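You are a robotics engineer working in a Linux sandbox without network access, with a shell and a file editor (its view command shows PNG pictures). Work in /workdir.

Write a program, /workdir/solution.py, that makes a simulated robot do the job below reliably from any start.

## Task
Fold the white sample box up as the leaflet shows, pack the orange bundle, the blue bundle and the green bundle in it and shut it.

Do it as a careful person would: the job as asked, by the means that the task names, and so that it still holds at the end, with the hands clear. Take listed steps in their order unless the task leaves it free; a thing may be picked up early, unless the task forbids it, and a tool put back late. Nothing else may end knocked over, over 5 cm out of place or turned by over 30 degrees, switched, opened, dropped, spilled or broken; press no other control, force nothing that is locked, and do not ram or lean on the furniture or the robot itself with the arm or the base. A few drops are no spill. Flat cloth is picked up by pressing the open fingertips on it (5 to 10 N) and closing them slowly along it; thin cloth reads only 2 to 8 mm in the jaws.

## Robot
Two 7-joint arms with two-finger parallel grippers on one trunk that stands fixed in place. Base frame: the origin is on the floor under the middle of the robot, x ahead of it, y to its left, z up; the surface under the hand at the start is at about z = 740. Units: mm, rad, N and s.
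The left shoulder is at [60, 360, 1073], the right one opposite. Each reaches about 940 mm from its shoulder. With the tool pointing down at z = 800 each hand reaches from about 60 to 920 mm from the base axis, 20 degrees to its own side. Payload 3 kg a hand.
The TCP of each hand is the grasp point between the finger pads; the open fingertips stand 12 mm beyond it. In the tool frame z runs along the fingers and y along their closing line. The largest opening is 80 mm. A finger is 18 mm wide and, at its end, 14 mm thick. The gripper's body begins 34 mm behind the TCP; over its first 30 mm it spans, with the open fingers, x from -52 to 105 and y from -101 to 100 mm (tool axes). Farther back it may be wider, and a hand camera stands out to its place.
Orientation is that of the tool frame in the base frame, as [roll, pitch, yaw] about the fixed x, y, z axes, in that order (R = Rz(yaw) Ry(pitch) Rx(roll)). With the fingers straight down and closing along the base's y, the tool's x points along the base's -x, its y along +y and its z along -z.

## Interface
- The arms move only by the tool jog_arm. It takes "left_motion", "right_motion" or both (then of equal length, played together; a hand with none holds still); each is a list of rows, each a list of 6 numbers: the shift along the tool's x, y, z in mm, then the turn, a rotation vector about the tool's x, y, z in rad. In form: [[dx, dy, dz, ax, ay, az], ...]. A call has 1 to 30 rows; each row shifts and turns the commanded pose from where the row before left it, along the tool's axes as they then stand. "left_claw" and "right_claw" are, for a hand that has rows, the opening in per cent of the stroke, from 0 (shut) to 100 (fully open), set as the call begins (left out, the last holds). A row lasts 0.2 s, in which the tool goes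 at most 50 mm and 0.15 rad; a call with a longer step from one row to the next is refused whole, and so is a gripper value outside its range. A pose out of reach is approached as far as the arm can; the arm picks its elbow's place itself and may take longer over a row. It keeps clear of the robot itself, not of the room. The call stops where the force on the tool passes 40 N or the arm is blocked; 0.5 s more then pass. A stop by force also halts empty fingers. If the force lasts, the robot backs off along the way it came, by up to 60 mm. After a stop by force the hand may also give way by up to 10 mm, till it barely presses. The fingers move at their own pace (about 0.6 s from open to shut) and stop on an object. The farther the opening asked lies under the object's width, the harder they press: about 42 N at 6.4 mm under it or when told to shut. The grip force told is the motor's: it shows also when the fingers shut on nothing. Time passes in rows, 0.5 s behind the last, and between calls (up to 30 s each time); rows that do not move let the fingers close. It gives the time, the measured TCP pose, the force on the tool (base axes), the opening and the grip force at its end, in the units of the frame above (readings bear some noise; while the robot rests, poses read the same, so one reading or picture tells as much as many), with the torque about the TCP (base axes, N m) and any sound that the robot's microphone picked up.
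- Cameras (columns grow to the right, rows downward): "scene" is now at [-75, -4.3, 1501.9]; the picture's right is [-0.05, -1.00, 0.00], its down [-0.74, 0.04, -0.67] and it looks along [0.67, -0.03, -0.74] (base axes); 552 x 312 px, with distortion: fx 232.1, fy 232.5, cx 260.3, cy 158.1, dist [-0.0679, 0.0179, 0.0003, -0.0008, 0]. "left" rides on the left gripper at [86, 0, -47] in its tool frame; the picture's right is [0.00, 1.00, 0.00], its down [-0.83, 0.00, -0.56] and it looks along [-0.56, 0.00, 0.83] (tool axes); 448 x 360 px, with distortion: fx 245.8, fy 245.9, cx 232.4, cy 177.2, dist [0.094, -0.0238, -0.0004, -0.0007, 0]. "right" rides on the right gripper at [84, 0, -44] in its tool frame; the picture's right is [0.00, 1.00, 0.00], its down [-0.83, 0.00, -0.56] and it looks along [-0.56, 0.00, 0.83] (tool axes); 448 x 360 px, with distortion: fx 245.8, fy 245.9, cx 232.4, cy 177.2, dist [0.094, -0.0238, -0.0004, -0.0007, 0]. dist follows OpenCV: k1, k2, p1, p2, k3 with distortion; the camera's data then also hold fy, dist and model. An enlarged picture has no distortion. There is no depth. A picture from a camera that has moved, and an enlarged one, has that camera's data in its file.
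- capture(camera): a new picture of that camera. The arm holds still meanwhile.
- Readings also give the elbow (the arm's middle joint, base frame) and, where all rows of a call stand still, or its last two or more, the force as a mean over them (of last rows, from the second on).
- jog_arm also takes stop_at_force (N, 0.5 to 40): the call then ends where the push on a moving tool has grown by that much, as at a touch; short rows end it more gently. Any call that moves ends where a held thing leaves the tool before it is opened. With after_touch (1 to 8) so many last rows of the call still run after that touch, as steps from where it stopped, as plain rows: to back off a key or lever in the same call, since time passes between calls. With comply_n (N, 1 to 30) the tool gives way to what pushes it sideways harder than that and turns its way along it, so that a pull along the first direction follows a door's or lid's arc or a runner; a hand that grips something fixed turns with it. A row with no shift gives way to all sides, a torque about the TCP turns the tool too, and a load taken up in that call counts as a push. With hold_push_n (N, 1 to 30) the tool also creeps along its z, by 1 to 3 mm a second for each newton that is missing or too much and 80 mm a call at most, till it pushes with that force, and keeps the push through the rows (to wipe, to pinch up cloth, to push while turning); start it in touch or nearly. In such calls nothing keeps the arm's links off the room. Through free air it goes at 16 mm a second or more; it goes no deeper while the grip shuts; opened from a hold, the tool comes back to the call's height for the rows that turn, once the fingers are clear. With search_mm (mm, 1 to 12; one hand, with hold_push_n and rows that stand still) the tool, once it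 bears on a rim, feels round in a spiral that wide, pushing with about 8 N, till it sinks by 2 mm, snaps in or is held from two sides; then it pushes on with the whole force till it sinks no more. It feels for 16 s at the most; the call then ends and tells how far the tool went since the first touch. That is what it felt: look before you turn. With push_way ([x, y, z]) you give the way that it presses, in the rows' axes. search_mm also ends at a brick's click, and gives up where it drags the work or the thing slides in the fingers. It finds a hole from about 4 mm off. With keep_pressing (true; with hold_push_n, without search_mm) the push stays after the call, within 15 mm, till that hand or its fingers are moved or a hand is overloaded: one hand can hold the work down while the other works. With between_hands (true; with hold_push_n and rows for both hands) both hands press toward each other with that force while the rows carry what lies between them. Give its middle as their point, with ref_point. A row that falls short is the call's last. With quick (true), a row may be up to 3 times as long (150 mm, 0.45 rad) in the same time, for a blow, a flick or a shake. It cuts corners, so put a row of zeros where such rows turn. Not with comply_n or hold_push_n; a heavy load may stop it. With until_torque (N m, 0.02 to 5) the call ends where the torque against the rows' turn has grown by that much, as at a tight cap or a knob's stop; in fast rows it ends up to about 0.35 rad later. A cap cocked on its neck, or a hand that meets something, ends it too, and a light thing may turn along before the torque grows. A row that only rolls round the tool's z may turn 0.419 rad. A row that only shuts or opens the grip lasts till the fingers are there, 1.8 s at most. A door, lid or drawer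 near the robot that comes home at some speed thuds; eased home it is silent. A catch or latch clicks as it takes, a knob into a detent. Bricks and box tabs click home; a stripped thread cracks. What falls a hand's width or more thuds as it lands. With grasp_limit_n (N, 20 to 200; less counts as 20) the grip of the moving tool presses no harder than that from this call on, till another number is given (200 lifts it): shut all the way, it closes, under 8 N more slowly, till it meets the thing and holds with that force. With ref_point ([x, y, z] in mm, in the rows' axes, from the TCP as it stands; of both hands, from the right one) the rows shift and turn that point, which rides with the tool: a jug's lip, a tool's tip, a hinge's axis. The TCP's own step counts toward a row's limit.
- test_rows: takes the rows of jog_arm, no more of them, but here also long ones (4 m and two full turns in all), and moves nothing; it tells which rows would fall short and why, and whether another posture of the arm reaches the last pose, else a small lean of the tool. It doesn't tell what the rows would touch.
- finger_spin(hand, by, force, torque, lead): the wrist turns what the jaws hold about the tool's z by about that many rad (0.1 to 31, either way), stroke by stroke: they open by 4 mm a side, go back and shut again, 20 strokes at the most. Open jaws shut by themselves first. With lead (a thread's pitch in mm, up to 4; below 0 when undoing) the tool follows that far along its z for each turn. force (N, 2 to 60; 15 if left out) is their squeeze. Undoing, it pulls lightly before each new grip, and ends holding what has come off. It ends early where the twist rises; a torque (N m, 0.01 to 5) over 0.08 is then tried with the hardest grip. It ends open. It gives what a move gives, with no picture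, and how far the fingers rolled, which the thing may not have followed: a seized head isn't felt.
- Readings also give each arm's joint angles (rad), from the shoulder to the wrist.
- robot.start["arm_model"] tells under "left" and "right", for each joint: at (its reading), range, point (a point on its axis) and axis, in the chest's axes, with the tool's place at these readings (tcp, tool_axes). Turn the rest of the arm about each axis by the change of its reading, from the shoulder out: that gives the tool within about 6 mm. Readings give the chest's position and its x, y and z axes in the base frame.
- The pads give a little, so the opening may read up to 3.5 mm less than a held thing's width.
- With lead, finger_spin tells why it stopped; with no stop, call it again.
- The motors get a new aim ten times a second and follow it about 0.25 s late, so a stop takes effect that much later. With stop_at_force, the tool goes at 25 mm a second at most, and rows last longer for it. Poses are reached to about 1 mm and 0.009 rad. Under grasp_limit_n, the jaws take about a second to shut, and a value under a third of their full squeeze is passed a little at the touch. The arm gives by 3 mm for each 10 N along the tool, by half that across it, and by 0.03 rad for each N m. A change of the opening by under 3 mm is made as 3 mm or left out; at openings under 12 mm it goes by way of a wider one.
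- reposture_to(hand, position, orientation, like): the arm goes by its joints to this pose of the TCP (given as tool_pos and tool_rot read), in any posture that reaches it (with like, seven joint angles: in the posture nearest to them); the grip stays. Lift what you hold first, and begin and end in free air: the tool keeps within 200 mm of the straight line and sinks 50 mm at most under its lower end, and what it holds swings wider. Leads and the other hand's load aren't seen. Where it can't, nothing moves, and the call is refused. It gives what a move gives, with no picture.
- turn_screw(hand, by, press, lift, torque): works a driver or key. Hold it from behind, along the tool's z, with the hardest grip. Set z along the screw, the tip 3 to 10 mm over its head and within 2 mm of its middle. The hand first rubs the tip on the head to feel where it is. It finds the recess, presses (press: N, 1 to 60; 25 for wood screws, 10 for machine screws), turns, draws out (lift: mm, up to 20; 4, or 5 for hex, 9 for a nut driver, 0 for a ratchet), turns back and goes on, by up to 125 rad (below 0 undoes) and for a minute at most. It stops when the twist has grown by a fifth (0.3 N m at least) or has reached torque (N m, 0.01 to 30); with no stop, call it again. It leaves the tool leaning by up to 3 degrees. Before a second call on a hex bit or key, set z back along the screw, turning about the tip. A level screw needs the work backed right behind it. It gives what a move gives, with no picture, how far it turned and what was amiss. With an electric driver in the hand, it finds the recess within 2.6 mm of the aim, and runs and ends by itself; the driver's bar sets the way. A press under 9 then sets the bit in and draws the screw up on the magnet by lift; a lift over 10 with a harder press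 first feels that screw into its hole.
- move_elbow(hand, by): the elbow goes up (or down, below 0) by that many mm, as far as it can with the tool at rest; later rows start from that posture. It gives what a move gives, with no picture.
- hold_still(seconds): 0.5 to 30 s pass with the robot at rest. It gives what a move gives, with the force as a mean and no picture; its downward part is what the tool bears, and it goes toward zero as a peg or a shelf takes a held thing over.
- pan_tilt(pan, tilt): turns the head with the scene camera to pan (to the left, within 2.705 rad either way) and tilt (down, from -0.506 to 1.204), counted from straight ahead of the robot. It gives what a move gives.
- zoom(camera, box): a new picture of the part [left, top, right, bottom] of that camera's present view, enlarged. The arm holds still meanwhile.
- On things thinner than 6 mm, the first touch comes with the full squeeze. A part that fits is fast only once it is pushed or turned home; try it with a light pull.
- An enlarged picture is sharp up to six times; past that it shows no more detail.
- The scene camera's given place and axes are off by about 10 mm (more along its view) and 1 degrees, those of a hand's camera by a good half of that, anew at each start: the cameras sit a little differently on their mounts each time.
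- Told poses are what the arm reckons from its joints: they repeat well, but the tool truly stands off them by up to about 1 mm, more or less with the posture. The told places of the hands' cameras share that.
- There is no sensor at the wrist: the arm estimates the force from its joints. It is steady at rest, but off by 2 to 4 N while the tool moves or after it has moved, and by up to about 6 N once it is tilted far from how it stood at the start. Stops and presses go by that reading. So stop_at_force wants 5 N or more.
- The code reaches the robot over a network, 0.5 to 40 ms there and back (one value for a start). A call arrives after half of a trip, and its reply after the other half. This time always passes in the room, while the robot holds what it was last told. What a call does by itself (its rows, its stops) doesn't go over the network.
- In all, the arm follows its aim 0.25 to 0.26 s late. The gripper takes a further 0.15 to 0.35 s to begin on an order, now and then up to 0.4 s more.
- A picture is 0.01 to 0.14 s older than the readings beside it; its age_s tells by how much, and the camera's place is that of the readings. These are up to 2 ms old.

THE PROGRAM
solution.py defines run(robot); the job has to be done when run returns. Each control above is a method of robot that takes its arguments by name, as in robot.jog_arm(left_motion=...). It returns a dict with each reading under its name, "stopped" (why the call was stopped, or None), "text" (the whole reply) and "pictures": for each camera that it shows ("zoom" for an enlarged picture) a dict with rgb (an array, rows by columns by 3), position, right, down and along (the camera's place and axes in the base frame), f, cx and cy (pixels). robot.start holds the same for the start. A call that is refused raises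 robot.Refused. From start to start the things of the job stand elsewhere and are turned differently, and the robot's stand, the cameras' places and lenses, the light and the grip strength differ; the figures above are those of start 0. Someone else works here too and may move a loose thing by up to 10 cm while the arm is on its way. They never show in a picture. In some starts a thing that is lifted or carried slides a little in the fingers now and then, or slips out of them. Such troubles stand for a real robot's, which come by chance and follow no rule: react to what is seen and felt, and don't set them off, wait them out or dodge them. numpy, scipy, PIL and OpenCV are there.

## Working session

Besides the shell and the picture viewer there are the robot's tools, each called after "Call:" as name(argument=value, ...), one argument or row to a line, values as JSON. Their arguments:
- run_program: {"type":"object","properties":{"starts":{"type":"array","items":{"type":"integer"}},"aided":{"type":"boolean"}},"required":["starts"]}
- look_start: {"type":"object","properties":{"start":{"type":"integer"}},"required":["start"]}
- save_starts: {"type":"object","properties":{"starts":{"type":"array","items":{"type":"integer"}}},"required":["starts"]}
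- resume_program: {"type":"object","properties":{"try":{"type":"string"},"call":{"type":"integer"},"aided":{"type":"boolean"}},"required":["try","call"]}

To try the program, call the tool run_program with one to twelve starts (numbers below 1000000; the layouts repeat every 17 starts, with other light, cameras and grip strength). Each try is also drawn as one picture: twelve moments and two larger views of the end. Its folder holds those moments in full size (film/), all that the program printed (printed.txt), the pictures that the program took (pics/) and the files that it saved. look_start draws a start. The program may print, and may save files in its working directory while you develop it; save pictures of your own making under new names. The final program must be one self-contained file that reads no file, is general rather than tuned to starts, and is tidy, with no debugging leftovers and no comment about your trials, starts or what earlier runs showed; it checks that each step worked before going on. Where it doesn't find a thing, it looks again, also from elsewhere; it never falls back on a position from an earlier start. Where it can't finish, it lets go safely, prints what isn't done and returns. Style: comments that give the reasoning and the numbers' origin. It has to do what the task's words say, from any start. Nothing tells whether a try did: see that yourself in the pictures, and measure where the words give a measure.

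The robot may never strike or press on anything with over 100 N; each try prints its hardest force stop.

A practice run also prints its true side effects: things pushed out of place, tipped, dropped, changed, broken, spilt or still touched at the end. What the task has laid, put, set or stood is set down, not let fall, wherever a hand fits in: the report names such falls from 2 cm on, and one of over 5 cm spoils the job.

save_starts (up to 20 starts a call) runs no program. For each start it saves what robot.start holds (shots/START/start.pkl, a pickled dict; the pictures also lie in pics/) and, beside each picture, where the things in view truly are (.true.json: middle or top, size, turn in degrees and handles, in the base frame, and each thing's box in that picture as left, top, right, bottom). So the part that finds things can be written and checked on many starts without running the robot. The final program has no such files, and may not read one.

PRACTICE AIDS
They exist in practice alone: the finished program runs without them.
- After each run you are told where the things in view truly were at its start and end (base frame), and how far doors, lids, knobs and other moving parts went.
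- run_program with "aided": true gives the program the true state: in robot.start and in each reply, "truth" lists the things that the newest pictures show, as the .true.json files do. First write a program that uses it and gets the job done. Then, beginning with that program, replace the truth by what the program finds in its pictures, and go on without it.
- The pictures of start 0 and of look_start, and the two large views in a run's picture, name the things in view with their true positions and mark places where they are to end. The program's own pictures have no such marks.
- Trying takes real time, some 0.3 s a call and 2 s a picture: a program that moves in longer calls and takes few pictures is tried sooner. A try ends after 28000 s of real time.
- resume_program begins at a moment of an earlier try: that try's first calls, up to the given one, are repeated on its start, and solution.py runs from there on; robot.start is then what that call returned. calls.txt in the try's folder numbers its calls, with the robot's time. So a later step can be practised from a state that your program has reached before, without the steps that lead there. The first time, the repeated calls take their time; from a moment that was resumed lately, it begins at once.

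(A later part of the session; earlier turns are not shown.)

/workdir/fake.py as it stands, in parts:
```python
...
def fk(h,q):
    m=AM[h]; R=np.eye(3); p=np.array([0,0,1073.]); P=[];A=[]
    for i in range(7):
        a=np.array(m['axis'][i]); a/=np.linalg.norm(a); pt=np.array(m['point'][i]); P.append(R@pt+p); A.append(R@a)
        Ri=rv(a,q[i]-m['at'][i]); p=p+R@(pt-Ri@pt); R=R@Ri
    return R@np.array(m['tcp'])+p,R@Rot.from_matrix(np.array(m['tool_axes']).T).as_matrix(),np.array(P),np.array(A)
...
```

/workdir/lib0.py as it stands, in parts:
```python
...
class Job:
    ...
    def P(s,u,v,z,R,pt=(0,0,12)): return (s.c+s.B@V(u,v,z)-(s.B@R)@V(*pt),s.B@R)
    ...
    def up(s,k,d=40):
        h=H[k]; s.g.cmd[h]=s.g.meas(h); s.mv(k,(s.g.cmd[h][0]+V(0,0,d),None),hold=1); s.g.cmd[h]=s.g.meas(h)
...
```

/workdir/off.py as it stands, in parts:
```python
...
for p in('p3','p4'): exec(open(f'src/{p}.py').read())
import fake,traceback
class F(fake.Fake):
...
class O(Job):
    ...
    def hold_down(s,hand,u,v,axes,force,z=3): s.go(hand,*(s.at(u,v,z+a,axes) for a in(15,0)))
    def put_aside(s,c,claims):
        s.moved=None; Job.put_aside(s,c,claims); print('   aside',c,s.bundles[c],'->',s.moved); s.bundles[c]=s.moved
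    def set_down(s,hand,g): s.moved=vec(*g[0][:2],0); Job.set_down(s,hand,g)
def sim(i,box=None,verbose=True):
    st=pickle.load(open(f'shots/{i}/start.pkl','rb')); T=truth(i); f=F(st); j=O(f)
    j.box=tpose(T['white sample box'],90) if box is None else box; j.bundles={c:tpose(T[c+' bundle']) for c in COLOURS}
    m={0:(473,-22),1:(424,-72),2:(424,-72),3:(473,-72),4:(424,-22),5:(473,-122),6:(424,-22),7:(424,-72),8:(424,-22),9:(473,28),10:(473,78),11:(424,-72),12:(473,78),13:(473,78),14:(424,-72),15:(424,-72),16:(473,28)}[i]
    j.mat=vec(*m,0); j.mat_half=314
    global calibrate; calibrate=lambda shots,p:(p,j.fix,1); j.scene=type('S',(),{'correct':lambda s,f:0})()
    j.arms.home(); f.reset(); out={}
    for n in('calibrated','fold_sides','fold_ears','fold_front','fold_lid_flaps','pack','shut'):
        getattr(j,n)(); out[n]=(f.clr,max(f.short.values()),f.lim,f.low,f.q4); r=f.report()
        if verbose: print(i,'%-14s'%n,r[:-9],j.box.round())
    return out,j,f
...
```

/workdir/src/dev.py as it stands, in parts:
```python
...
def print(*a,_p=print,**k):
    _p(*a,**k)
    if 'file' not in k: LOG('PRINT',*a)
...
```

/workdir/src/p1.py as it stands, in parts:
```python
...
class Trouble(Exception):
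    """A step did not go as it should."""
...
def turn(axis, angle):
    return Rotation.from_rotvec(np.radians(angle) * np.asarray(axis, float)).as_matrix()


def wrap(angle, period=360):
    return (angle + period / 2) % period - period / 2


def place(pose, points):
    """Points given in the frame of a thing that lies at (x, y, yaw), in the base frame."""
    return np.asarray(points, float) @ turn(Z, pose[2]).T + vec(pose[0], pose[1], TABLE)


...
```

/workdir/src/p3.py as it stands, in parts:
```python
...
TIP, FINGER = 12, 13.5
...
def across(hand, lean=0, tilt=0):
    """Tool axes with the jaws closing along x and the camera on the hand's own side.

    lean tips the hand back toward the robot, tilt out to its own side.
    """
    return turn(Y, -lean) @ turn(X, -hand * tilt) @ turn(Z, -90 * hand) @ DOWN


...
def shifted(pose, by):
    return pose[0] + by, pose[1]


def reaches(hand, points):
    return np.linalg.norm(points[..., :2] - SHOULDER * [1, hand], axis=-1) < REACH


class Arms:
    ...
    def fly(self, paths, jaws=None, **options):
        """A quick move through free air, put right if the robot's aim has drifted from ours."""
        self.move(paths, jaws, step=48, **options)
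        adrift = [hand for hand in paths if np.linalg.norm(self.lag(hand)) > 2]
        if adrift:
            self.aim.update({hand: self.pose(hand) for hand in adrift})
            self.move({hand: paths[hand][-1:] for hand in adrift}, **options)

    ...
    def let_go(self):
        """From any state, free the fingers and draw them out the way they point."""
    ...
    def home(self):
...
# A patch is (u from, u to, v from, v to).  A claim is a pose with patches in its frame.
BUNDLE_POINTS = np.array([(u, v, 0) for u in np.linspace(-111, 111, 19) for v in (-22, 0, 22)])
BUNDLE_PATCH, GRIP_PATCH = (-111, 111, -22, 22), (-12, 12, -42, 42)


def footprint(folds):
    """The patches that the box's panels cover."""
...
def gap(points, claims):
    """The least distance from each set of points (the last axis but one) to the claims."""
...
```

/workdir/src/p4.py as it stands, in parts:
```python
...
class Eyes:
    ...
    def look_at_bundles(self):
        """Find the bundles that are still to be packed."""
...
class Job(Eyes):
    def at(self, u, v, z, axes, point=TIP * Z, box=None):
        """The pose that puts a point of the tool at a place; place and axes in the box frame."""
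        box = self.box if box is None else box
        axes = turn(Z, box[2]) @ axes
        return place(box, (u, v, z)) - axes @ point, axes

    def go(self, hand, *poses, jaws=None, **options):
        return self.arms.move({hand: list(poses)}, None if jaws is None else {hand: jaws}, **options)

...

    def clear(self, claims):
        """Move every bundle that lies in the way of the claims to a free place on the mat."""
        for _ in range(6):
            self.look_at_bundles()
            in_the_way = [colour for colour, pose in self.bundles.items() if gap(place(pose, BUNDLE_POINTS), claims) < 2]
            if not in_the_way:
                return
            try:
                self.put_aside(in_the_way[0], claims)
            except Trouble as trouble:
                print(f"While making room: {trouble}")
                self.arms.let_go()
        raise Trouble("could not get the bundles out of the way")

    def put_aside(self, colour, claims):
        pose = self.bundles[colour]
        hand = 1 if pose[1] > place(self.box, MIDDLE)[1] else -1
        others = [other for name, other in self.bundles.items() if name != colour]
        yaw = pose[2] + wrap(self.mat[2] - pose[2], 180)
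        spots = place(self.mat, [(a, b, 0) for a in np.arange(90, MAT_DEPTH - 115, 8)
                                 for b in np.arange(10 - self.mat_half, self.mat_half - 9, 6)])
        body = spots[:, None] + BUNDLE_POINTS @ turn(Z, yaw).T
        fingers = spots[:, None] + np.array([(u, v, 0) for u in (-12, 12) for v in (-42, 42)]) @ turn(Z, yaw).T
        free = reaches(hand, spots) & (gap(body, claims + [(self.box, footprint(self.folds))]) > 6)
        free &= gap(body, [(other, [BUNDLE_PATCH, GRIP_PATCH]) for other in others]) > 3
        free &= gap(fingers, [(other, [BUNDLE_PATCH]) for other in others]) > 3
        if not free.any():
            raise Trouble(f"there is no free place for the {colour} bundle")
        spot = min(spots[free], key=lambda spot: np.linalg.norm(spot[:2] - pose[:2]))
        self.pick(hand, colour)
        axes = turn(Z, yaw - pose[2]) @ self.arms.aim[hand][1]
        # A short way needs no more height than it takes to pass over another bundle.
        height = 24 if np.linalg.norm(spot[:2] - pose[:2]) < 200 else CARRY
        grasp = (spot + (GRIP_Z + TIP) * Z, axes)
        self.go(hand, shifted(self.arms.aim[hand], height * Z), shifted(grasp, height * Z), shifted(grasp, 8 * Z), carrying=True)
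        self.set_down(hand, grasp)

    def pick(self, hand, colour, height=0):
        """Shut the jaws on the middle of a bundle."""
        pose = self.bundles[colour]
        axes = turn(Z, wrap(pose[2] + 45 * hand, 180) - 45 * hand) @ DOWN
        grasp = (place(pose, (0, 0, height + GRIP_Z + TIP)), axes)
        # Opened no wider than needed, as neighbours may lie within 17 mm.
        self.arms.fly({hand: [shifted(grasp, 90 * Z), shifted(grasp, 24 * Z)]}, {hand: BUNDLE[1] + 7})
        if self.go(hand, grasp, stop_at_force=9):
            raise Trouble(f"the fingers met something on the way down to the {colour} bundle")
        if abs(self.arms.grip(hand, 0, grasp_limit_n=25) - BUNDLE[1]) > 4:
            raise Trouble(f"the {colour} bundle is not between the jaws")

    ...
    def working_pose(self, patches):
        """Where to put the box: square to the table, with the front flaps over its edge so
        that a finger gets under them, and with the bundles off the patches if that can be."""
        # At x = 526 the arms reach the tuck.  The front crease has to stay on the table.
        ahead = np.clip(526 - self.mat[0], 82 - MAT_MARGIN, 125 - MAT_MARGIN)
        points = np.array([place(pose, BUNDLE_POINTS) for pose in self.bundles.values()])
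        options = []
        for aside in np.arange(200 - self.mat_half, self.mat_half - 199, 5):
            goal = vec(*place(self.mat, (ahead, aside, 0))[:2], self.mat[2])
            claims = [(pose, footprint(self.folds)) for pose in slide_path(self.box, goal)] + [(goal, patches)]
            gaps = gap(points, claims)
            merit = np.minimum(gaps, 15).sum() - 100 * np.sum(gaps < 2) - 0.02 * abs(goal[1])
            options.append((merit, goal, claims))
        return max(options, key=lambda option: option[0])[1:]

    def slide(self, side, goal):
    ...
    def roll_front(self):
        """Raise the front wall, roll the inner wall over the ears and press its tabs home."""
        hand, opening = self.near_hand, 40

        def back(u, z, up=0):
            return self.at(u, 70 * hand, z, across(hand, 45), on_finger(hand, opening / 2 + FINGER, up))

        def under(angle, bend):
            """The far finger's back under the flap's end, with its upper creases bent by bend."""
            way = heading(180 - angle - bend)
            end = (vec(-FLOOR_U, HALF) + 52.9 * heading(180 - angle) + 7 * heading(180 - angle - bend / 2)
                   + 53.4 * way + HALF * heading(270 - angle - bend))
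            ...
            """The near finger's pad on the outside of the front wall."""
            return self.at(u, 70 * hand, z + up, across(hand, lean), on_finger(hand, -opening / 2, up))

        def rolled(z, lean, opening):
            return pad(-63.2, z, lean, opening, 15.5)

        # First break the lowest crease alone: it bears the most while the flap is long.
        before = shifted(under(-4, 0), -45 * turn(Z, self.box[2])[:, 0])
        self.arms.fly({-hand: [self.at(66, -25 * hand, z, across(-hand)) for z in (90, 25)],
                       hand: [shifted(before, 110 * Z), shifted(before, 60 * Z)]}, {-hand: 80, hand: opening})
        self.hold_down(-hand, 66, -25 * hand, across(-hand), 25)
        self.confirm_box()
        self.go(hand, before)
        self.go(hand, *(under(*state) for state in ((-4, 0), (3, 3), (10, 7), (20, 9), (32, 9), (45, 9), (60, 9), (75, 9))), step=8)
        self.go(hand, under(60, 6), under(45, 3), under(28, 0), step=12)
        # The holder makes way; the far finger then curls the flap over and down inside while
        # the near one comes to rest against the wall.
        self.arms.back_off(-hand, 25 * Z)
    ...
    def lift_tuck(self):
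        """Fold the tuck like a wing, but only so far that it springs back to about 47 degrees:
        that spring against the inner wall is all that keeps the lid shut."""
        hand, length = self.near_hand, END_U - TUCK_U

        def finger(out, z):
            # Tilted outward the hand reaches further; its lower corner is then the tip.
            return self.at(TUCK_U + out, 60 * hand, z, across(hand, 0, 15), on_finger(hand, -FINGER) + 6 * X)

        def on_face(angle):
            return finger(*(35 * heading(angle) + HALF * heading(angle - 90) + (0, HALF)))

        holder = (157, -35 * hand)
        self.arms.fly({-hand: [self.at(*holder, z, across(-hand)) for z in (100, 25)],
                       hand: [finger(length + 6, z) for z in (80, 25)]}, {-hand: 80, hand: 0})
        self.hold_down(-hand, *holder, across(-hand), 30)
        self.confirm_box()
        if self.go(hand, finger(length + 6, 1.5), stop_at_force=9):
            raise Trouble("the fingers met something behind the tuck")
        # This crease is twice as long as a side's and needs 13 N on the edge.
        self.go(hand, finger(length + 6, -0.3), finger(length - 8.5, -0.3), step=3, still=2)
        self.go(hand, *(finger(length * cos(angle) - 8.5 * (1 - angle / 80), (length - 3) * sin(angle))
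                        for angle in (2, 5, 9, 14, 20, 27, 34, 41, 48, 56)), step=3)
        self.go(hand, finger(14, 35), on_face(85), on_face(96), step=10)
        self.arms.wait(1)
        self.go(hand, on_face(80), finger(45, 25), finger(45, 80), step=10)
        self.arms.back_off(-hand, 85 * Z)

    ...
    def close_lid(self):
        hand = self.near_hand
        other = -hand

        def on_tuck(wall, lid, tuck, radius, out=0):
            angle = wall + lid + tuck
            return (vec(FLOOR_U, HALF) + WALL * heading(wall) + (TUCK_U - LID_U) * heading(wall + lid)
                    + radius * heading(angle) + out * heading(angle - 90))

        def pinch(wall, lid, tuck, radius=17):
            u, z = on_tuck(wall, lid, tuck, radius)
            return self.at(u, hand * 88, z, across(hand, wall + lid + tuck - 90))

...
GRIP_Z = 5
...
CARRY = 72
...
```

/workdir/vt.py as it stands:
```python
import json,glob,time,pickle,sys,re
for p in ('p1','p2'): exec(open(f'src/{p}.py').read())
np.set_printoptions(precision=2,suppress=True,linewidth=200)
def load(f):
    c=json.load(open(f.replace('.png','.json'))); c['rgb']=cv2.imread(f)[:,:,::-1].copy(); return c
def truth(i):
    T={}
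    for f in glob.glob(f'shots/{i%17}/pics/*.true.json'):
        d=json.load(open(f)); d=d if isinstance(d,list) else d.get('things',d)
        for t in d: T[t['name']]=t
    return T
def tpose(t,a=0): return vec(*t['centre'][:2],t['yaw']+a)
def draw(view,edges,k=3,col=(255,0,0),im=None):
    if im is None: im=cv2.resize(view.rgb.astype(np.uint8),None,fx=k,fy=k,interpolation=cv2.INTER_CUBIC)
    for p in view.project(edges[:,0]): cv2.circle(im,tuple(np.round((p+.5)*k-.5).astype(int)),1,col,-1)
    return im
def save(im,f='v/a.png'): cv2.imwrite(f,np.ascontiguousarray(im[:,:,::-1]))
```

```bash
cd /workdir && cat > sw2.py <<'E'
import off,fake,numpy as np,sys,io,contextlib
from off import *
from multiprocessing import Pool
def job(a):
    i,q=a
    off.HOME_JOINTS[:]=q
    b=io.StringIO()
    try:
        with contextlib.redirect_stdout(b): sim(i)
    except Exception as e: print('EXC',e,file=b)
    return b.getvalue()
Q=[[-1.94,0.75,1.88,2.45,-0.81,1.13,-1.11],[-2.06,0.56,1.96,2.47,-0.62,1.0,-1.24],[-1.79,1.13,1.84,2.41,-1.08,1.42,-0.92]]
if __name__=='__main__':
    A=[(i,q) for q in Q for i in (0,1)]
    for a,r in zip(A,Pool(4).map(job,A)): print(a); print(r)
E
nproc; time python3 sw2.py
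```

```text
2
(0, [-1.94, 0.75, 1.88, 2.45, -0.81, 1.13, -1.11])
0 calibrated     arms 139 nub/black | short 0 0 | low 261 rbody | q4min 1.31 | lim 0.49 r4 | xmax 838  [571. -52.   0.]
0 fold_sides     arms  24 black/body | short 0 0 | low 43 rbody | q4min 1.87 | lim 0.50 r3 | xmax 679  [526. -56.   0.]
0 fold_ears      arms  49 nub/bulge | short 0 0 | low 46 rbody | q4min 1.27 | lim 0.40 r4 | xmax 812  [526. -61.   0.]
0 fold_front     arms   8 bulge/bulge | short 0 475 | low -75 rbody | q4min 1.46 | lim 0.00 r1 | xmax 749  [526. -61.   0.]
0 fold_lid_flaps arms  18 black/body | short 0 0 | low 27 rcam | q4min 0.84 | lim 0.25 r2 | xmax 926  [526. -61.   0.]
0 pack           arms 258 l6/black | short 0 0 | low 48 rbody | q4min 1.55 | lim 0.55 r4 | xmax 775  [526. -61.   0.]
0 shut           arms  21 bulge/nub | short 0 0 | low 24 rnub | q4min 1.10 | lim 0.13 r4 | xmax 861  [526. -61.   0.]

(1, [-1.94, 0.75, 1.88, 2.45, -0.81, 1.13, -1.11])
1 calibrated     arms 139 nub/black | short 0 0 | low 261 rbody | q4min 0.98 | lim 0.44 r4 | xmax 838  [ 582. -143.   -5.]
   aside blue [ 593. -362. -171.] -> [ 594. -364.    0.]
1 fold_sides     arms  24 body/black | short 0 0 | low 43 lbody | q4min 1.65 | lim 0.48 r4 | xmax 683  [517. -96.   0.]
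1 fold_ears      arms  43 nub/bulge | short 0 0 | low 46 lbody | q4min 1.17 | lim 0.36 r4 | xmax 803  [ 517. -126.    0.]
1 fold_front     arms  20 l6/bulge | short 0 522 | low -74 rbody | q4min 1.27 | lim 0.00 r1 | xmax 740  [ 517. -126.    0.]
1 fold_lid_flaps arms  13 l6/bulge | short 0 0 | low 27 rcam | q4min 1.06 | lim 0.40 r2 | xmax 917  [ 517. -126.    0.]
1 pack           arms 192 l6/black | short 0 0 | low 48 rbody | q4min 1.63 | lim 0.55 l4 | xmax 655  [ 517. -126.    0.]
1 shut           arms  25 bulge/nub | short 0 0 | low 24 rnub | q4min 0.88 | lim 0.00 r1 | xmax 852  [ 517. -126.    0.]

(0, [-2.06, 0.56, 1.96, 2.47, -0.62, 1.0, -1.24])
0 calibrated     arms 139 nub/black | short 0 0 | low 261 rbody | q4min 1.32 | lim 0.35 r3 | xmax 838  [571. -52.   0.]
0 fold_sides     arms  16 l6/bulge | short 0 0 | low 43 rbody | q4min 1.88 | lim 0.40 l3 | xmax 679  [526. -56.   0.]
0 fold_ears      arms  44 nub/bulge | short 0 0 | low 46 rbody | q4min 1.26 | lim 0.35 l3 | xmax 812  [526. -61.   0.]
0 fold_front     arms  14 bulge/bulge | short 0 424 | low -75 rbody | q4min 1.46 | lim 0.00 r1 | xmax 749  [526. -61.   0.]
0 fold_lid_flaps arms   1 l6/bulge | short 0 0 | low 27 rcam | q4min 0.85 | lim 0.31 r2 | xmax 926  [526. -61.   0.]
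0 pack           arms 197 bulge/bulge | short 0 0 | low 48 lbody | q4min 1.53 | lim 0.25 l3 | xmax 775  [526. -61.   0.]
0 shut           arms  21 bulge/nub | short 0 0 | low 24 rnub | q4min 1.10 | lim 0.15 r4 | xmax 861  [526. -61.   0.]

(1, [-2.06, 0.56, 1.96, 2.47, -0.62, 1.0, -1.24])
1 calibrated     arms 139 nub/black | short 0 0 | low 261 lbody | q4min 0.99 | lim 0.29 r3 | xmax 838  [ 582. -143.   -5.]
   aside blue [ 593. -362. -171.] -> [ 594. -364.    0.]
1 fold_sides     arms -65 bulge/bulge | short 0 0 | low 43 rbody | q4min 1.66 | lim 0.33 r3 | xmax 683  [517. -96.   0.]
1 fold_ears      arms  45 nub/bulge | short 0 0 | low 46 rbody | q4min 1.18 | lim 0.32 r4 | xmax 803  [ 517. -126.    0.]
1 fold_front     arms  20 l6/bulge | short 0 522 | low -74 rbody | q4min 1.27 | lim 0.00 r1 | xmax 740  [ 517. -126.    0.]
1 fold_lid_flaps arms -12 l6/bulge | short 0 0 | low 27 rcam | q4min 1.07 | lim 0.40 r2 | xmax 917  [ 517. -126.    0.]
1 pack           arms 150 bulge/bulge | short 0 0 | low 48 rbody | q4min 1.67 | lim 0.15 l3 | xmax 655  [ 517. -126.    0.]
1 shut           arms -12 nub/black | short 0 312 | low 9 rbulge | q4min 0.89 | lim 0.00 r2 | xmax 852  [ 517. -126.    0.]

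(0, [-1.79, 1.13, 1.84, 2.41, -1.08, 1.42, -0.92])
0 calibrated     arms 139 nub/black | short 0 0 | low 261 rbody | q4min 1.29 | lim 0.54 r4 | xmax 838  [571. -52.   0.]
0 fold_sides     arms  24 body/black | short 0 0 | low 43 rbody | q4min 1.85 | lim 0.53 l2 | xmax 679  [526. -56.   0.]
0 fold_ears      arms  50 nub/nub | short 0 0 | low 46 rbody | q4min 1.24 | lim 0.36 l2 | xmax 812  [526. -61.   0.]
0 fold_front     arms  21 bulge/bulge | short 0 476 | low -75 rbody | q4min 1.42 | lim 0.00 r1 | xmax 749  [526. -61.   0.]
0 fold_lid_flaps arms  18 black/body | short 0 0 | low 27 rcam | q4min 0.82 | lim 0.15 r2 | xmax 926  [526. -61.   0.]
0 pack           arms 258 l6/black | short 0 0 | low 48 lbody | q4min 1.51 | lim 0.46 l2 | xmax 775  [526. -61.   0.]
0 shut           arms  28 nub/l6 | short 0 0 | low 24 rnub | q4min 1.14 | lim 0.10 r4 | xmax 861  [526. -61.   0.]

(1, [-1.79, 1.13, 1.84, 2.41, -1.08, 1.42, -0.92])
1 calibrated     arms 139 nub/black | short 0 0 | low 261 rbody | q4min 0.96 | lim 0.48 r4 | xmax 838  [ 582. -143.   -5.]
   aside blue [ 593. -362. -171.] -> [ 594. -364.    0.]
1 fold_sides     arms  24 black/body | short 0 0 | low 43 rbody | q4min 1.63 | lim 0.57 l2 | xmax 683  [517. -96.   0.]
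1 fold_ears      arms  50 nub/nub | short 0 0 | low 46 rbody | q4min 1.15 | lim 0.35 l2 | xmax 803  [ 517. -126.    0.]
1 fold_front     arms  20 l6/bulge | short 0 522 | low -75 rbody | q4min 1.24 | lim 0.00 r1 | xmax 740  [ 517. -126.    0.]
1 fold_lid_flaps arms  18 black/body | short 0 0 | low 27 rcam | q4min 1.04 | lim 0.19 r2 | xmax 917  [ 517. -126.    0.]
1 pack           arms 192 l6/black | short 0 0 | low 48 lbody | q4min 1.60 | lim 0.47 l2 | xmax 655  [ 517. -126.    0.]
1 shut           arms  28 nub/l6 | short 0 0 | low 24 rnub | q4min 0.92 | lim 0.00 r1 | xmax 852  [ 517. -126.    0.]

real	0m20.173s
user	0m37.750s
sys	0m0.392s
```

```bash
cd /workdir && cat > sw3.py <<'E'
import off,fake,numpy as np,sys,io,contextlib
from off import *
np.set_printoptions(precision=2,suppress=True,linewidth=200)
st=pickle.load(open(f'shots/0/start.pkl','rb')); f=F(st); j=O(f); j.box=vec(526,-61,0)
j.arms.home()
oc=f.check
def chk():
    oc(); p,R,P,A=fake.fk('right',f.q['right']); print(f.q['right'],p.round(),P[3].round(),P[5].round())
f.check=chk
try: j.roll_front()
except Exception as e: print(e)
E
python3 sw3.py | head -40
```

```text
[-1.94  0.9   1.89  2.57 -0.98  1.11 -0.94] [ 480. -394.  984.] [  51. -604. 1290.] [ 394. -445. 1185.]
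[-1.98  0.9   1.91  2.69 -1.08  1.   -0.84] [ 461. -367.  967.] [  40. -603. 1291.] [ 366. -426. 1163.]
[-2.01  0.89  1.92  2.79 -1.19  0.89 -0.72] [ 441. -341.  951.] [  34. -598. 1295.] [ 340. -408. 1141.]
[-2.02  0.85  1.93  2.88 -1.32  0.79 -0.56] [ 421. -315.  934.] [  35. -590. 1304.] [ 318. -389. 1119.]
[-2.01  0.78  1.93  2.95 -1.49  0.69 -0.36] [ 401. -289.  918.] [  45. -576. 1318.] [ 300. -371. 1101.]
[-1.95  0.71  1.93  2.99 -1.69  0.62 -0.09] [ 382. -262.  901.] [  65. -558. 1333.] [ 288. -350. 1086.]
[-1.83  0.63  1.93  3.01 -1.88  0.62  0.21] [ 362. -236.  884.] [  92. -538. 1345.] [ 279. -322. 1075.]
[-1.65  0.57  1.91  3.02 -2.02  0.69  0.5 ] [ 342. -210.  868.] [ 125. -512. 1355.] [ 266. -287. 1065.]
[-1.41  0.47  1.88  3.01 -2.08  0.77  0.77] [ 322. -184.  851.] [ 157. -468. 1366.] [ 247. -247. 1054.]
[-1.08  0.32  1.79  2.98 -2.06  0.82  1.03] [ 303. -157.  835.] [ 170. -395. 1379.] [ 224. -203. 1041.]
[-0.49  0.22  1.43  2.94 -2.    0.89  1.22] [ 283. -131.  818.] [ 171. -327. 1379.] [ 195. -161. 1023.]
[-0.28  0.4   1.17  2.91 -2.09  1.05  1.24] [ 283. -131.  793.] [ 229. -330. 1351.] [ 195. -160.  999.]
[-0.17  0.54  1.02  2.88 -2.17  1.17  1.26] [ 283. -131.  768.] [ 269. -325. 1322.] [ 196. -158.  974.]
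[-0.17  0.54  1.02  2.88 -2.17  1.17  1.26] [ 283. -131.  768.] [ 269. -325. 1322.] [ 196. -158.  974.]
[-0.17  0.54  1.02  2.88 -2.17  1.17  1.26] [ 283. -131.  768.] [ 269. -325. 1322.] [ 196. -158.  974.]
[-0.08  0.67  0.89  2.84 -2.26  1.26  1.29] [ 283. -131.  738.] [ 302. -315. 1287.] [ 196. -156.  945.]
[-0.01  0.79  0.79  2.79 -2.33  1.33  1.31] [ 283. -131.  708.] [ 326. -304. 1254.] [ 197. -154.  915.]
[-0.02  0.78  0.78  2.78 -2.34  1.31  1.3 ] [ 291. -131.  708.] [ 326. -307. 1256.] [ 204. -155.  915.]
[-0.03  0.78  0.77  2.77 -2.35  1.29  1.29] [ 298. -131.  708.] [ 325. -310. 1257.] [ 211. -156.  915.]
[-0.04  0.77  0.77  2.76 -2.36  1.27  1.28] [ 306. -131.  708.] [ 325. -313. 1258.] [ 219. -156.  914.]
[-0.05  0.76  0.76  2.75 -2.37  1.26  1.27] [ 313. -131.  708.] [ 325. -316. 1259.] [ 226. -157.  914.]
[-0.06  0.76  0.75  2.74 -2.38  1.24  1.26] [ 321. -131.  708.] [ 324. -319. 1260.] [ 233. -158.  914.]
[-0.07  0.76  0.74  2.72 -2.39  1.23  1.24] [ 328. -131.  708.] [ 324. -322. 1261.] [ 241. -159.  914.]
[-0.08  0.74  0.76  2.73 -2.38  1.21  1.24] [ 328. -131.  714.] [ 320. -323. 1267.] [ 240. -159.  919.]
[-0.09  0.71  0.78  2.74 -2.37  1.2   1.24] [ 328. -131.  720.] [ 316. -325. 1273.] [ 240. -160.  925.]
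[-0.1   0.69  0.79  2.75 -2.35  1.19  1.23] [ 328. -131.  725.] [ 311. -326. 1279.] [ 240. -160.  930.]
[-0.11  0.67  0.81  2.76 -2.34  1.17  1.23] [ 329. -131.  731.] [ 306. -327. 1286.] [ 241. -160.  936.]
[-0.12  0.64  0.83  2.77 -2.33  1.16  1.22] [ 330. -131.  737.] [ 300. -329. 1292.] [ 242. -161.  942.]
[-0.14  0.62  0.84  2.77 -2.32  1.14  1.22] [ 331. -131.  743.] [ 295. -330. 1298.] [ 243. -161.  948.]
[-0.16  0.59  0.86  2.78 -2.3   1.12  1.21] [ 333. -131.  750.] [ 288. -332. 1306.] [ 245. -162.  954.]
[-0.17  0.56  0.88  2.79 -2.29  1.09  1.2 ] [ 335. -131.  757.] [ 280. -334. 1313.] [ 247. -163.  961.]
[-0.19  0.53  0.9   2.79 -2.27  1.07  1.2 ] [ 337. -131.  763.] [ 272. -335. 1320.] [ 249. -163.  968.]
[-0.21  0.5   0.92  2.79 -2.26  1.04  1.19] [ 341. -131.  770.] [ 264. -337. 1327.] [ 253. -164.  974.]
[-0.23  0.47  0.94  2.79 -2.25  1.    1.18] [ 345. -131.  777.] [ 256. -338. 1334.] [ 256. -165.  981.]
[-0.25  0.43  0.96  2.79 -2.24  0.97  1.17] [ 349. -131.  784.] [ 247. -338. 1340.] [ 260. -165.  988.]
[-0.27  0.41  0.97  2.79 -2.23  0.94  1.16] [ 354. -131.  790.] [ 240. -339. 1345.] [ 265. -166.  993.]
[-0.29  0.38  0.98  2.78 -2.22  0.91  1.15] [ 360. -131.  796.] [ 232. -339. 1350.] [ 270. -167.  999.]
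[-0.3   0.35  0.99  2.78 -2.21  0.88  1.14] [ 365. -131.  802.] [ 225. -339. 1354.] [ 275. -168. 1004.]
[-0.32  0.34  0.99  2.77 -2.21  0.86  1.13] [ 370. -131.  805.] [ 221. -340. 1357.] [ 280. -169. 1008.]
[-0.33  0.32  1.    2.76 -2.21  0.84  1.12] [ 376. -131.  809.] [ 217. -340. 1359.] [ 285. -170. 1011.]
```

```bash
cd /workdir && python3 - <<'E'
import re
s=open('src/p4.py').read()
old=s[s.index("    def clear(self, claims):"):s.index("    def pick(self, hand, colour, height=0):")]
new='''    def clear(self, claims):
        """Move every bundle that lies in the way of the claims to a free place on the mat."""
        for _ in range(6):
            self.look_at_bundles()
            moves = self.ways_out(claims)
            if not moves:
                return
            try:
                self.put_aside(*moves[0])
            except Trouble as trouble:
                print(f"While making room: {trouble}")
                self.arms.let_go()
        raise Trouble("could not get the bundles out of the way")

    def ways_out(self, claims):
        """For each bundle in the way of the claims: its colour, a hand and the nearest free pose."""
        spots = place(self.mat, [(a, b, 0) for a in np.arange(90, MAT_DEPTH - 115, 12)
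                                 for b in np.arange(10 - self.mat_half, self.mat_half - 9, 6)])
        square = turn(Z, self.mat[2]).T
        bundles, moves = dict(self.bundles), []
        for colour, pose in self.bundles.items():
            if gap(place(pose, BUNDLE_POINTS), claims) > 2:
                continue
            hand = 1 if pose[1] > place(self.box, MIDDLE)[1] else -1
            others = [other for name, other in bundles.items() if name != colour]
            free = spots[reaches(hand, spots)]
            for points, taken in ((BUNDLE_POINTS, [(self.box, footprint(self.folds))]), (BUNDLE_POINTS, claims),
                                  (BUNDLE_POINTS, [(other, [BUNDLE_PATCH, GRIP_PATCH]) for other in others]),
                                  (GRIP_POINTS, [(other, [BUNDLE_PATCH]) for other in others])):
                free = free[gap(free[:, None] + points @ square, taken) > np.full(len(free), 6)]
            if not len(free):
                raise Trouble(f"there is no free place for the {colour} bundle")
            spot = min(free, key=lambda spot: np.linalg.norm(spot[:2] - pose[:2]))
            bundles[colour] = vec(*spot[:2], pose[2] + wrap(self.mat[2] - pose[2], 180))
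            moves.append((colour, hand, bundles[colour]))
        return moves

    def put_aside(self, colour, hand, goal):
        pose = self.bundles[colour]
        self.pick(hand, colour)
        # A short way needs no more height than it takes to pass over another bundle.
        height = 24 if np.linalg.norm(goal[:2] - pose[:2]) < 200 else CARRY
        grasp = place(goal, (GRIP_Z + TIP) * Z), turn(Z, goal[2] - pose[2]) @ self.arms.aim[hand][1]
        self.go(hand, shifted(self.arms.aim[hand], height * Z), shifted(grasp, height * Z), shifted(grasp, 8 * Z), carrying=True)
        self.set_down(hand, grasp)

'''
s=s.replace(old,new)
s=s.replace('''        return max(options, key=lambda option: option[0])[1:]
''','''        for _, goal, claims in sorted(options, key=lambda option: -option[0]):
            with contextlib.suppress(Trouble):
                self.ways_out(claims)
                return goal, claims
        raise Trouble("there is no room to slide the box into place")
''')
s=s.replace('''        self.arms.fly({-hand: [self.at(66, -25 * hand, z, across(-hand)) for z in (90, 25)],
                       hand: [shifted(before, 110 * Z), shifted(before, 60 * Z)]}, {-hand: 80, hand: opening})''','''        # The way there keeps the wrist away from the shoulder, where the arm would fold up.
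        self.arms.fly({-hand: [self.at(66, -v * hand, z, across(-hand)) for v, z in ((200, 150), (25, 90), (25, 25))],
                       hand: [self.at(-30, 120 * hand, 130, across(hand)), shifted(before, 110 * Z), shifted(before, 60 * Z)]},
                      {-hand: 80, hand: opening})''')
open('src/p4.py','w').write(s)
s=open('src/p3.py').read()
s=s.replace('''BUNDLE_PATCH, GRIP_PATCH = (-111, 111, -22, 22), (-12, 12, -42, 42)
''','''GRIP_POINTS = np.array([(u, v, 0) for u in (-12, 12) for v in (-42, 42)])
BUNDLE_PATCH, GRIP_PATCH = (-111, 111, -22, 22), (-12, 12, -42, 42)
''').replace("for u in np.linspace(-111, 111, 19) for v in (-22, 0, 22)]","for u in np.linspace(-111, 111, 13) for v in (-22, 22)]")
open('src/p3.py','w').write(s)
s=open('off.py').read()
s=s.replace('''    def put_aside(s,c,claims):
        s.moved=None; Job.put_aside(s,c,claims); print('   aside',c,s.bundles[c],'->',s.moved); s.bundles[c]=s.moved
    def set_down(s,hand,g): s.moved=vec(*g[0][:2],0); Job.set_down(s,hand,g)
''','''    def put_aside(s,c,h,g):
        Job.put_aside(s,c,h,g); print('   aside',c,h,s.bundles[c].round(),'->',g.round()); s.bundles[c]=g
''')
s=s.replace("if __name__=='__main__':\n    for i in map(int,sys.argv[1:]): sim(i)","""def one(i):
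    import io,contextlib
    b=io.StringIO()
    with contextlib.redirect_stdout(b):
        try: sim(i)
        except Exception: print(i,'EXC',traceback.format_exc()[-300:])
    return b.getvalue()
if __name__=='__main__':
    from multiprocessing import Pool
    for r in Pool(2).imap(one,list(map(int,sys.argv[1:]))): print(r,end='')""")
s=s.replace("        if verbose: print(","        if verbose and (ALL or out[n][0][0]<17 or out[n][1]>1 or out[n][2][0]<.15 or n=='fold_ears'): print(").replace("import fake,traceback","import fake,traceback,os\nALL=os.environ.get('ALL')")
open('off.py','w').write(s)
E
time python3 off.py $(seq 0 16)
```

```text
0 fold_ears      arms  50 nub/nub | short 0 0 | low 46 lbody | q4min 1.24 | lim 0.42 l2 | xmax 812  [526. -61.   0.]
0 fold_front     arms  31 nub/l6 | short 0 0 | low -75 rbody | q4min 1.45 | lim 0.11 r4 | xmax 749  [526. -61.   0.]
0 shut           arms  28 nub/l6 | short 0 0 | low 24 rnub | q4min 1.15 | lim 0.08 l7 | xmax 861  [526. -61.   0.]
   aside blue -1 [ 593. -362. -171.] -> [ 598. -364. -180.]
1 fold_ears      arms  50 nub/nub | short 0 0 | low 46 lbody | q4min 1.16 | lim 0.35 r4 | xmax 803  [ 517. -126.    0.]
1 fold_front     arms  14 l6/bulge | short 0 522 | low -74 rbody | q4min 1.25 | lim 0.00 r1 | xmax 740  [ 517. -126.    0.]
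1 shut           arms  28 nub/l6 | short 0 0 | low 24 rnub | q4min 0.93 | lim 0.00 r1 | xmax 852  [ 517. -126.    0.]
2 EXC 35, in sim
    getattr(j,n)(); out[n]=(f.clr,max(f.short.values()),f.lim,f.low,f.q4); r=f.report()
    ~~~~~~~~~~~~^^
  File "<string>", line 354, in fold_sides
  File "<string>", line 292, in arrange
  File "<string>", line 271, in working_pose
Trouble: there is no room to slide the box into place

   aside blue -1 [ 599. -349. -161.] -> [ 599. -352. -180.]
3 fold_ears      arms  50 nub/nub | short 0 0 | low 46 lbody | q4min 1.16 | lim 0.39 r4 | xmax 812  [ 526. -111.    0.]
3 fold_front     arms  50 nub/black | short 0 992 | low -69 rbody | q4min 1.28 | lim 0.00 r4 | xmax 749  [ 526. -111.    0.]
3 shut           arms  28 nub/l6 | short 0 386 | low 24 rnub | q4min 0.93 | lim 0.00 r1 | xmax 861  [ 526. -111.    0.]
   aside orange 1 [602. 170. 177.] -> [598. 184. 180.]
4 fold_ears      arms  50 nub/nub | short 0 0 | low 46 rbody | q4min 1.40 | lim 0.44 r4 | xmax 803  [517. -56.   0.]
4 fold_front     arms  31 nub/l6 | short 0 0 | low -75 rbody | q4min 1.50 | lim 0.11 r4 | xmax 740  [517. -56.   0.]
4 shut           arms  28 nub/l6 | short 0 0 | low 24 rnub | q4min 1.24 | lim 0.12 r4 | xmax 852  [517. -56.   0.]
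5 fold_ears      arms  50 nub/bulge | short 0 0 | low 46 lbody | q4min 1.01 | lim 0.35 l2 | xmax 812  [ 526. -141.    0.]
5 fold_front     arms  18 l6/bulge | short 0 417 | low -75 rbody | q4min 1.14 | lim 0.00 r1 | xmax 749  [ 526. -141.    0.]
5 fold_lid_flaps arms  15 l6/bulge | short 0 0 | low 27 rcam | q4min 0.90 | lim 0.30 r2 | xmax 926  [ 526. -141.    0.]
5 shut           arms  28 nub/l6 | short 0 386 | low 24 rnub | q4min 0.68 | lim 0.00 r5 | xmax 861  [ 526. -141.    0.]
6 fold_ears      arms  50 nub/nub | short 0 0 | low 46 rbody | q4min 1.38 | lim 0.43 r4 | xmax 803  [517. -56.   0.]
6 fold_front     arms  31 nub/l6 | short 0 0 | low -75 rbody | q4min 1.49 | lim 0.11 r4 | xmax 740  [517. -56.   0.]
6 shut           arms  28 nub/l6 | short 0 0 | low 24 rnub | q4min 1.24 | lim 0.05 l7 | xmax 852  [517. -56.   0.]
7 fold_ears      arms  50 nub/nub | short 0 0 | low 46 lbody | q4min 1.12 | lim 0.35 r4 | xmax 803  [ 517. -121.    0.]
7 fold_front     arms  20 l6/bulge | short 0 520 | low -74 rbody | q4min 1.27 | lim 0.00 r1 | xmax 740  [ 517. -121.    0.]
7 shut           arms  28 nub/l6 | short 0 0 | low 24 rnub | q4min 0.96 | lim 0.02 r4 | xmax 852  [ 517. -121.    0.]
8 fold_ears      arms  50 nub/nub | short 0 0 | low 46 rbody | q4min 1.35 | lim 0.41 r4 | xmax 803  [517. -71.   0.]
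8 fold_front     arms  16 l6/bulge | short 0 458 | low -75 rbody | q4min 1.45 | lim 0.00 r1 | xmax 740  [517. -71.   0.]
8 shut           arms  28 nub/l6 | short 0 0 | low 24 rnub | q4min 1.19 | lim 0.07 r4 | xmax 852  [517. -71.   0.]
9 fold_ears      arms  50 nub/nub | short 0 0 | low 46 lbody | q4min 1.29 | lim 0.43 l2 | xmax 812  [526.  -6.   0.]
9 fold_lid_flaps arms  14 l6/bulge | short 0 1 | low 27 rcam | q4min 0.45 | lim 0.12 r2 | xmax 926  [526.  -6.   0.]
9 shut           arms  28 nub/l6 | short 0 0 | low 24 rnub | q4min 1.21 | lim 0.07 l7 | xmax 861  [526.  -6.   0.]
10 fold_ears      arms  50 nub/nub | short 0 0 | low 46 lbody | q4min 1.39 | lim 0.45 l2 | xmax 812  [526.   9.   0.]
10 fold_lid_flaps arms  15 bulge/l6 | short 0 0 | low 27 lcam | q4min 0.45 | lim 0.12 l2 | xmax 926  [526.   9.   0.]
10 shut           arms  28 l6/nub | short 0 0 | low 24 lnub | q4min 1.22 | lim 0.15 r4 | xmax 861  [526.   9.   0.]
11 fold_ears      arms  50 nub/nub | short 0 0 | low 46 rbody | q4min 1.15 | lim 0.35 r4 | xmax 803  [ 517. -126.    0.]
11 fold_front     arms  20 l6/bulge | short 0 522 | low -74 rbody | q4min 1.26 | lim 0.00 r1 | xmax 740  [ 517. -126.    0.]
11 shut           arms  28 nub/l6 | short 0 0 | low 24 rnub | q4min 0.93 | lim 0.00 r1 | xmax 852  [ 517. -126.    0.]
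12 fold_ears      arms  50 nub/nub | short 0 0 | low 46 lbody | q4min 1.36 | lim 0.46 l2 | xmax 812  [526.  39.   0.]
13 fold_ears      arms  50 nub/nub | short 0 0 | low 46 lbody | q4min 1.31 | lim 0.44 l4 | xmax 812  [526.  49.   0.]
13 fold_front     arms  31 l6/nub | short 0 0 | low -75 lbody | q4min 1.48 | lim 0.13 l4 | xmax 749  [526.  49.   0.]
13 shut           arms  28 l6/nub | short 0 0 | low 24 lnub | q4min 1.19 | lim 0.14 l4 | xmax 861  [526.  49.   0.]
14 fold_ears      arms  50 nub/nub | short 0 0 | low 46 lbody | q4min 1.07 | lim 0.34 r4 | xmax 803  [517. -71.   0.]
14 fold_front     arms  16 l6/bulge | short 0 458 | low -75 rbody | q4min 1.45 | lim 0.00 r1 | xmax 740  [517. -71.   0.]
14 shut           arms  28 nub/l6 | short 0 0 | low 24 rnub | q4min 1.19 | lim 0.07 r4 | xmax 852  [517. -71.   0.]
   aside blue -1 [ 582. -363.   -2.] -> [ 586. -370.    0.]
15 fold_ears      arms  50 nub/nub | short 0 0 | low 46 lbody | q4min 1.20 | lim 0.36 r4 | xmax 803  [ 517. -116.    0.]
15 fold_front     arms  31 nub/l6 | short 0 0 | low -74 rbody | q4min 1.31 | lim 0.01 r4 | xmax 740  [ 517. -116.    0.]
15 shut           arms  28 nub/l6 | short 0 386 | low 24 rnub | q4min 0.99 | lim 0.00 r1 | xmax 852  [ 517. -116.    0.]
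16 fold_ears      arms  50 nub/nub | short 0 0 | low 46 rbody | q4min 1.40 | lim 0.49 l4 | xmax 812  [526.  -1.   0.]
16 fold_lid_flaps arms  -2 l6/bulge | short 0 697 | low 27 rcam | q4min 0.11 | lim 0.00 r4 | xmax 926  [526.  -1.   0.]
16 shut           arms  28 nub/l6 | short 0 0 | low 24 rnub | q4min 1.20 | lim 0.14 l4 | xmax 861  [526.  -1.   0.]
real	0m51.840s
user	1m38.752s
sys	0m0.254s
```

```bash
cd /workdir && python3 - <<'E'
s=open('src/p4.py').read()
s=s.replace('''        hand, opening = self.near_hand, 40
''','''        # Leaning back this far, the near hand's wrist would come too close to its shoulder.
        hand, opening = -self.near_hand, 40
''')
s=s.replace('''        hand = self.near_hand
        other = -hand
''','''        other = self.near_hand
        hand = -other
''')
s=s.replace("across(hand, wall + lid + tuck - 90))","across(hand, wall + lid + tuck - 90, 15))")
s=s.replace("self.at(TUCK_U + out, 60 * hand,","self.at(TUCK_U + out, 75 * hand,").replace("holder = (157, -35 * hand)","holder = (157, -25 * hand)")
s=s.replace("- 0.02 * abs(goal[1])","- 0.02 * abs(abs(goal[1]) - 50)")
s=s.replace('''        # The way there keeps the wrist away from the shoulder, where the arm would fold up.
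''','')
open('src/p4.py','w').write(s)
E
time python3 off.py 0 1 3 4 5 7 8 9 10 12 13 15 16 | grep -v fold_ears; python3 - <<'E'
exec(open('/workdir/vt.py').read())
T=truth(2)
for k in T: 
    if 'bundle' in k or k=='white sample box' or 'box' not in k: print(k,T[k].get('centre'),T[k].get('size'),T[k].get('yaw'))
E
```

```text
0 shut           arms  21 nub/bulge | short 0 0 | low 24 lnub | q4min 1.17 | lim 0.03 l5 | xmax 861  [526. -61.   0.]
   aside blue -1 [ 593. -362. -171.] -> [ 598. -364. -180.]
1 shut           arms  19 finger/black | short 0 958 | low -30 rcam | q4min 1.02 | lim 0.00 r3 | xmax 852  [ 517. -126.    0.]
   aside blue -1 [ 599. -349. -161.] -> [ 599. -352. -180.]
3 shut           arms  27 nub/bulge | short 0 1 | low 24 lnub | q4min 1.01 | lim 0.13 r4 | xmax 861  [ 526. -111.    0.]
   aside orange 1 [602. 170. 177.] -> [598. 184. 180.]
4 shut           arms  50 black/nub | short 0 1032 | low 24 lnub | q4min 1.25 | lim 0.00 r1 | xmax 852  [517. -56.   0.]
5 shut           arms  40 black/nub | short 0 1105 | low -62 rbody | q4min 0.86 | lim 0.00 r1 | xmax 861  [ 526. -141.    0.]
7 shut           arms  50 black/nub | short 0 1066 | low 24 lnub | q4min 1.04 | lim 0.00 r1 | xmax 852  [ 517. -121.    0.]
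8 shut           arms  22 nub/bulge | short 0 0 | low 24 lnub | q4min 1.20 | lim 0.04 l5 | xmax 852  [517. -71.   0.]
9 shut           arms  34 nub/bulge | short 0 0 | low 24 lnub | q4min 1.29 | lim 0.01 l5 | xmax 861  [526. -11.   0.]
10 shut           arms  25 bulge/nub | short 0 0 | low 24 rnub | q4min 1.26 | lim 0.03 r5 | xmax 861  [526.  29.   0.]
12 shut           arms  22 bulge/nub | short 0 0 | low 24 rnub | q4min 1.23 | lim 0.08 r5 | xmax 861  [526.  44.   0.]
13 shut           arms  21 bulge/nub | short 0 0 | low 24 rnub | q4min 1.22 | lim 0.09 r5 | xmax 861  [526.  49.   0.]
   aside blue -1 [ 582. -363.   -2.] -> [ 586. -370.    0.]
15 shut           arms  36 body/body | short 0 45 | low 24 lnub | q4min 1.06 | lim 0.00 r3 | xmax 853  [ 517. -116.    0.]
16 shut           arms  34 bulge/nub | short 0 0 | low 24 rnub | q4min 1.31 | lim 0.00 r5 | xmax 861  [526.   9.   0.]
white sample box [660.0, -161.0, 741.0] [253.0, 123.0, 3.0] 92.0
orange bundle [646.0, 133.0, 748.0] [222.0, 44.0, 16.0] -4.0
blue bundle [666.0, -374.0, 748.0] [222.0, 44.0, 16.0] -5.0
green bundle [581.0, 208.0, 748.0] [222.0, 44.0, 16.0] 0.0
wire staple [640.0, -455.0, 757.0] [51.0, 3.0, 21.0] -90.0
black thumb nut [740.0, 308.0, 747.0] [26.0, 26.0, 15.0] -90.0
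real	0m39.110s
user	1m12.112s
sys	0m0.223s
```

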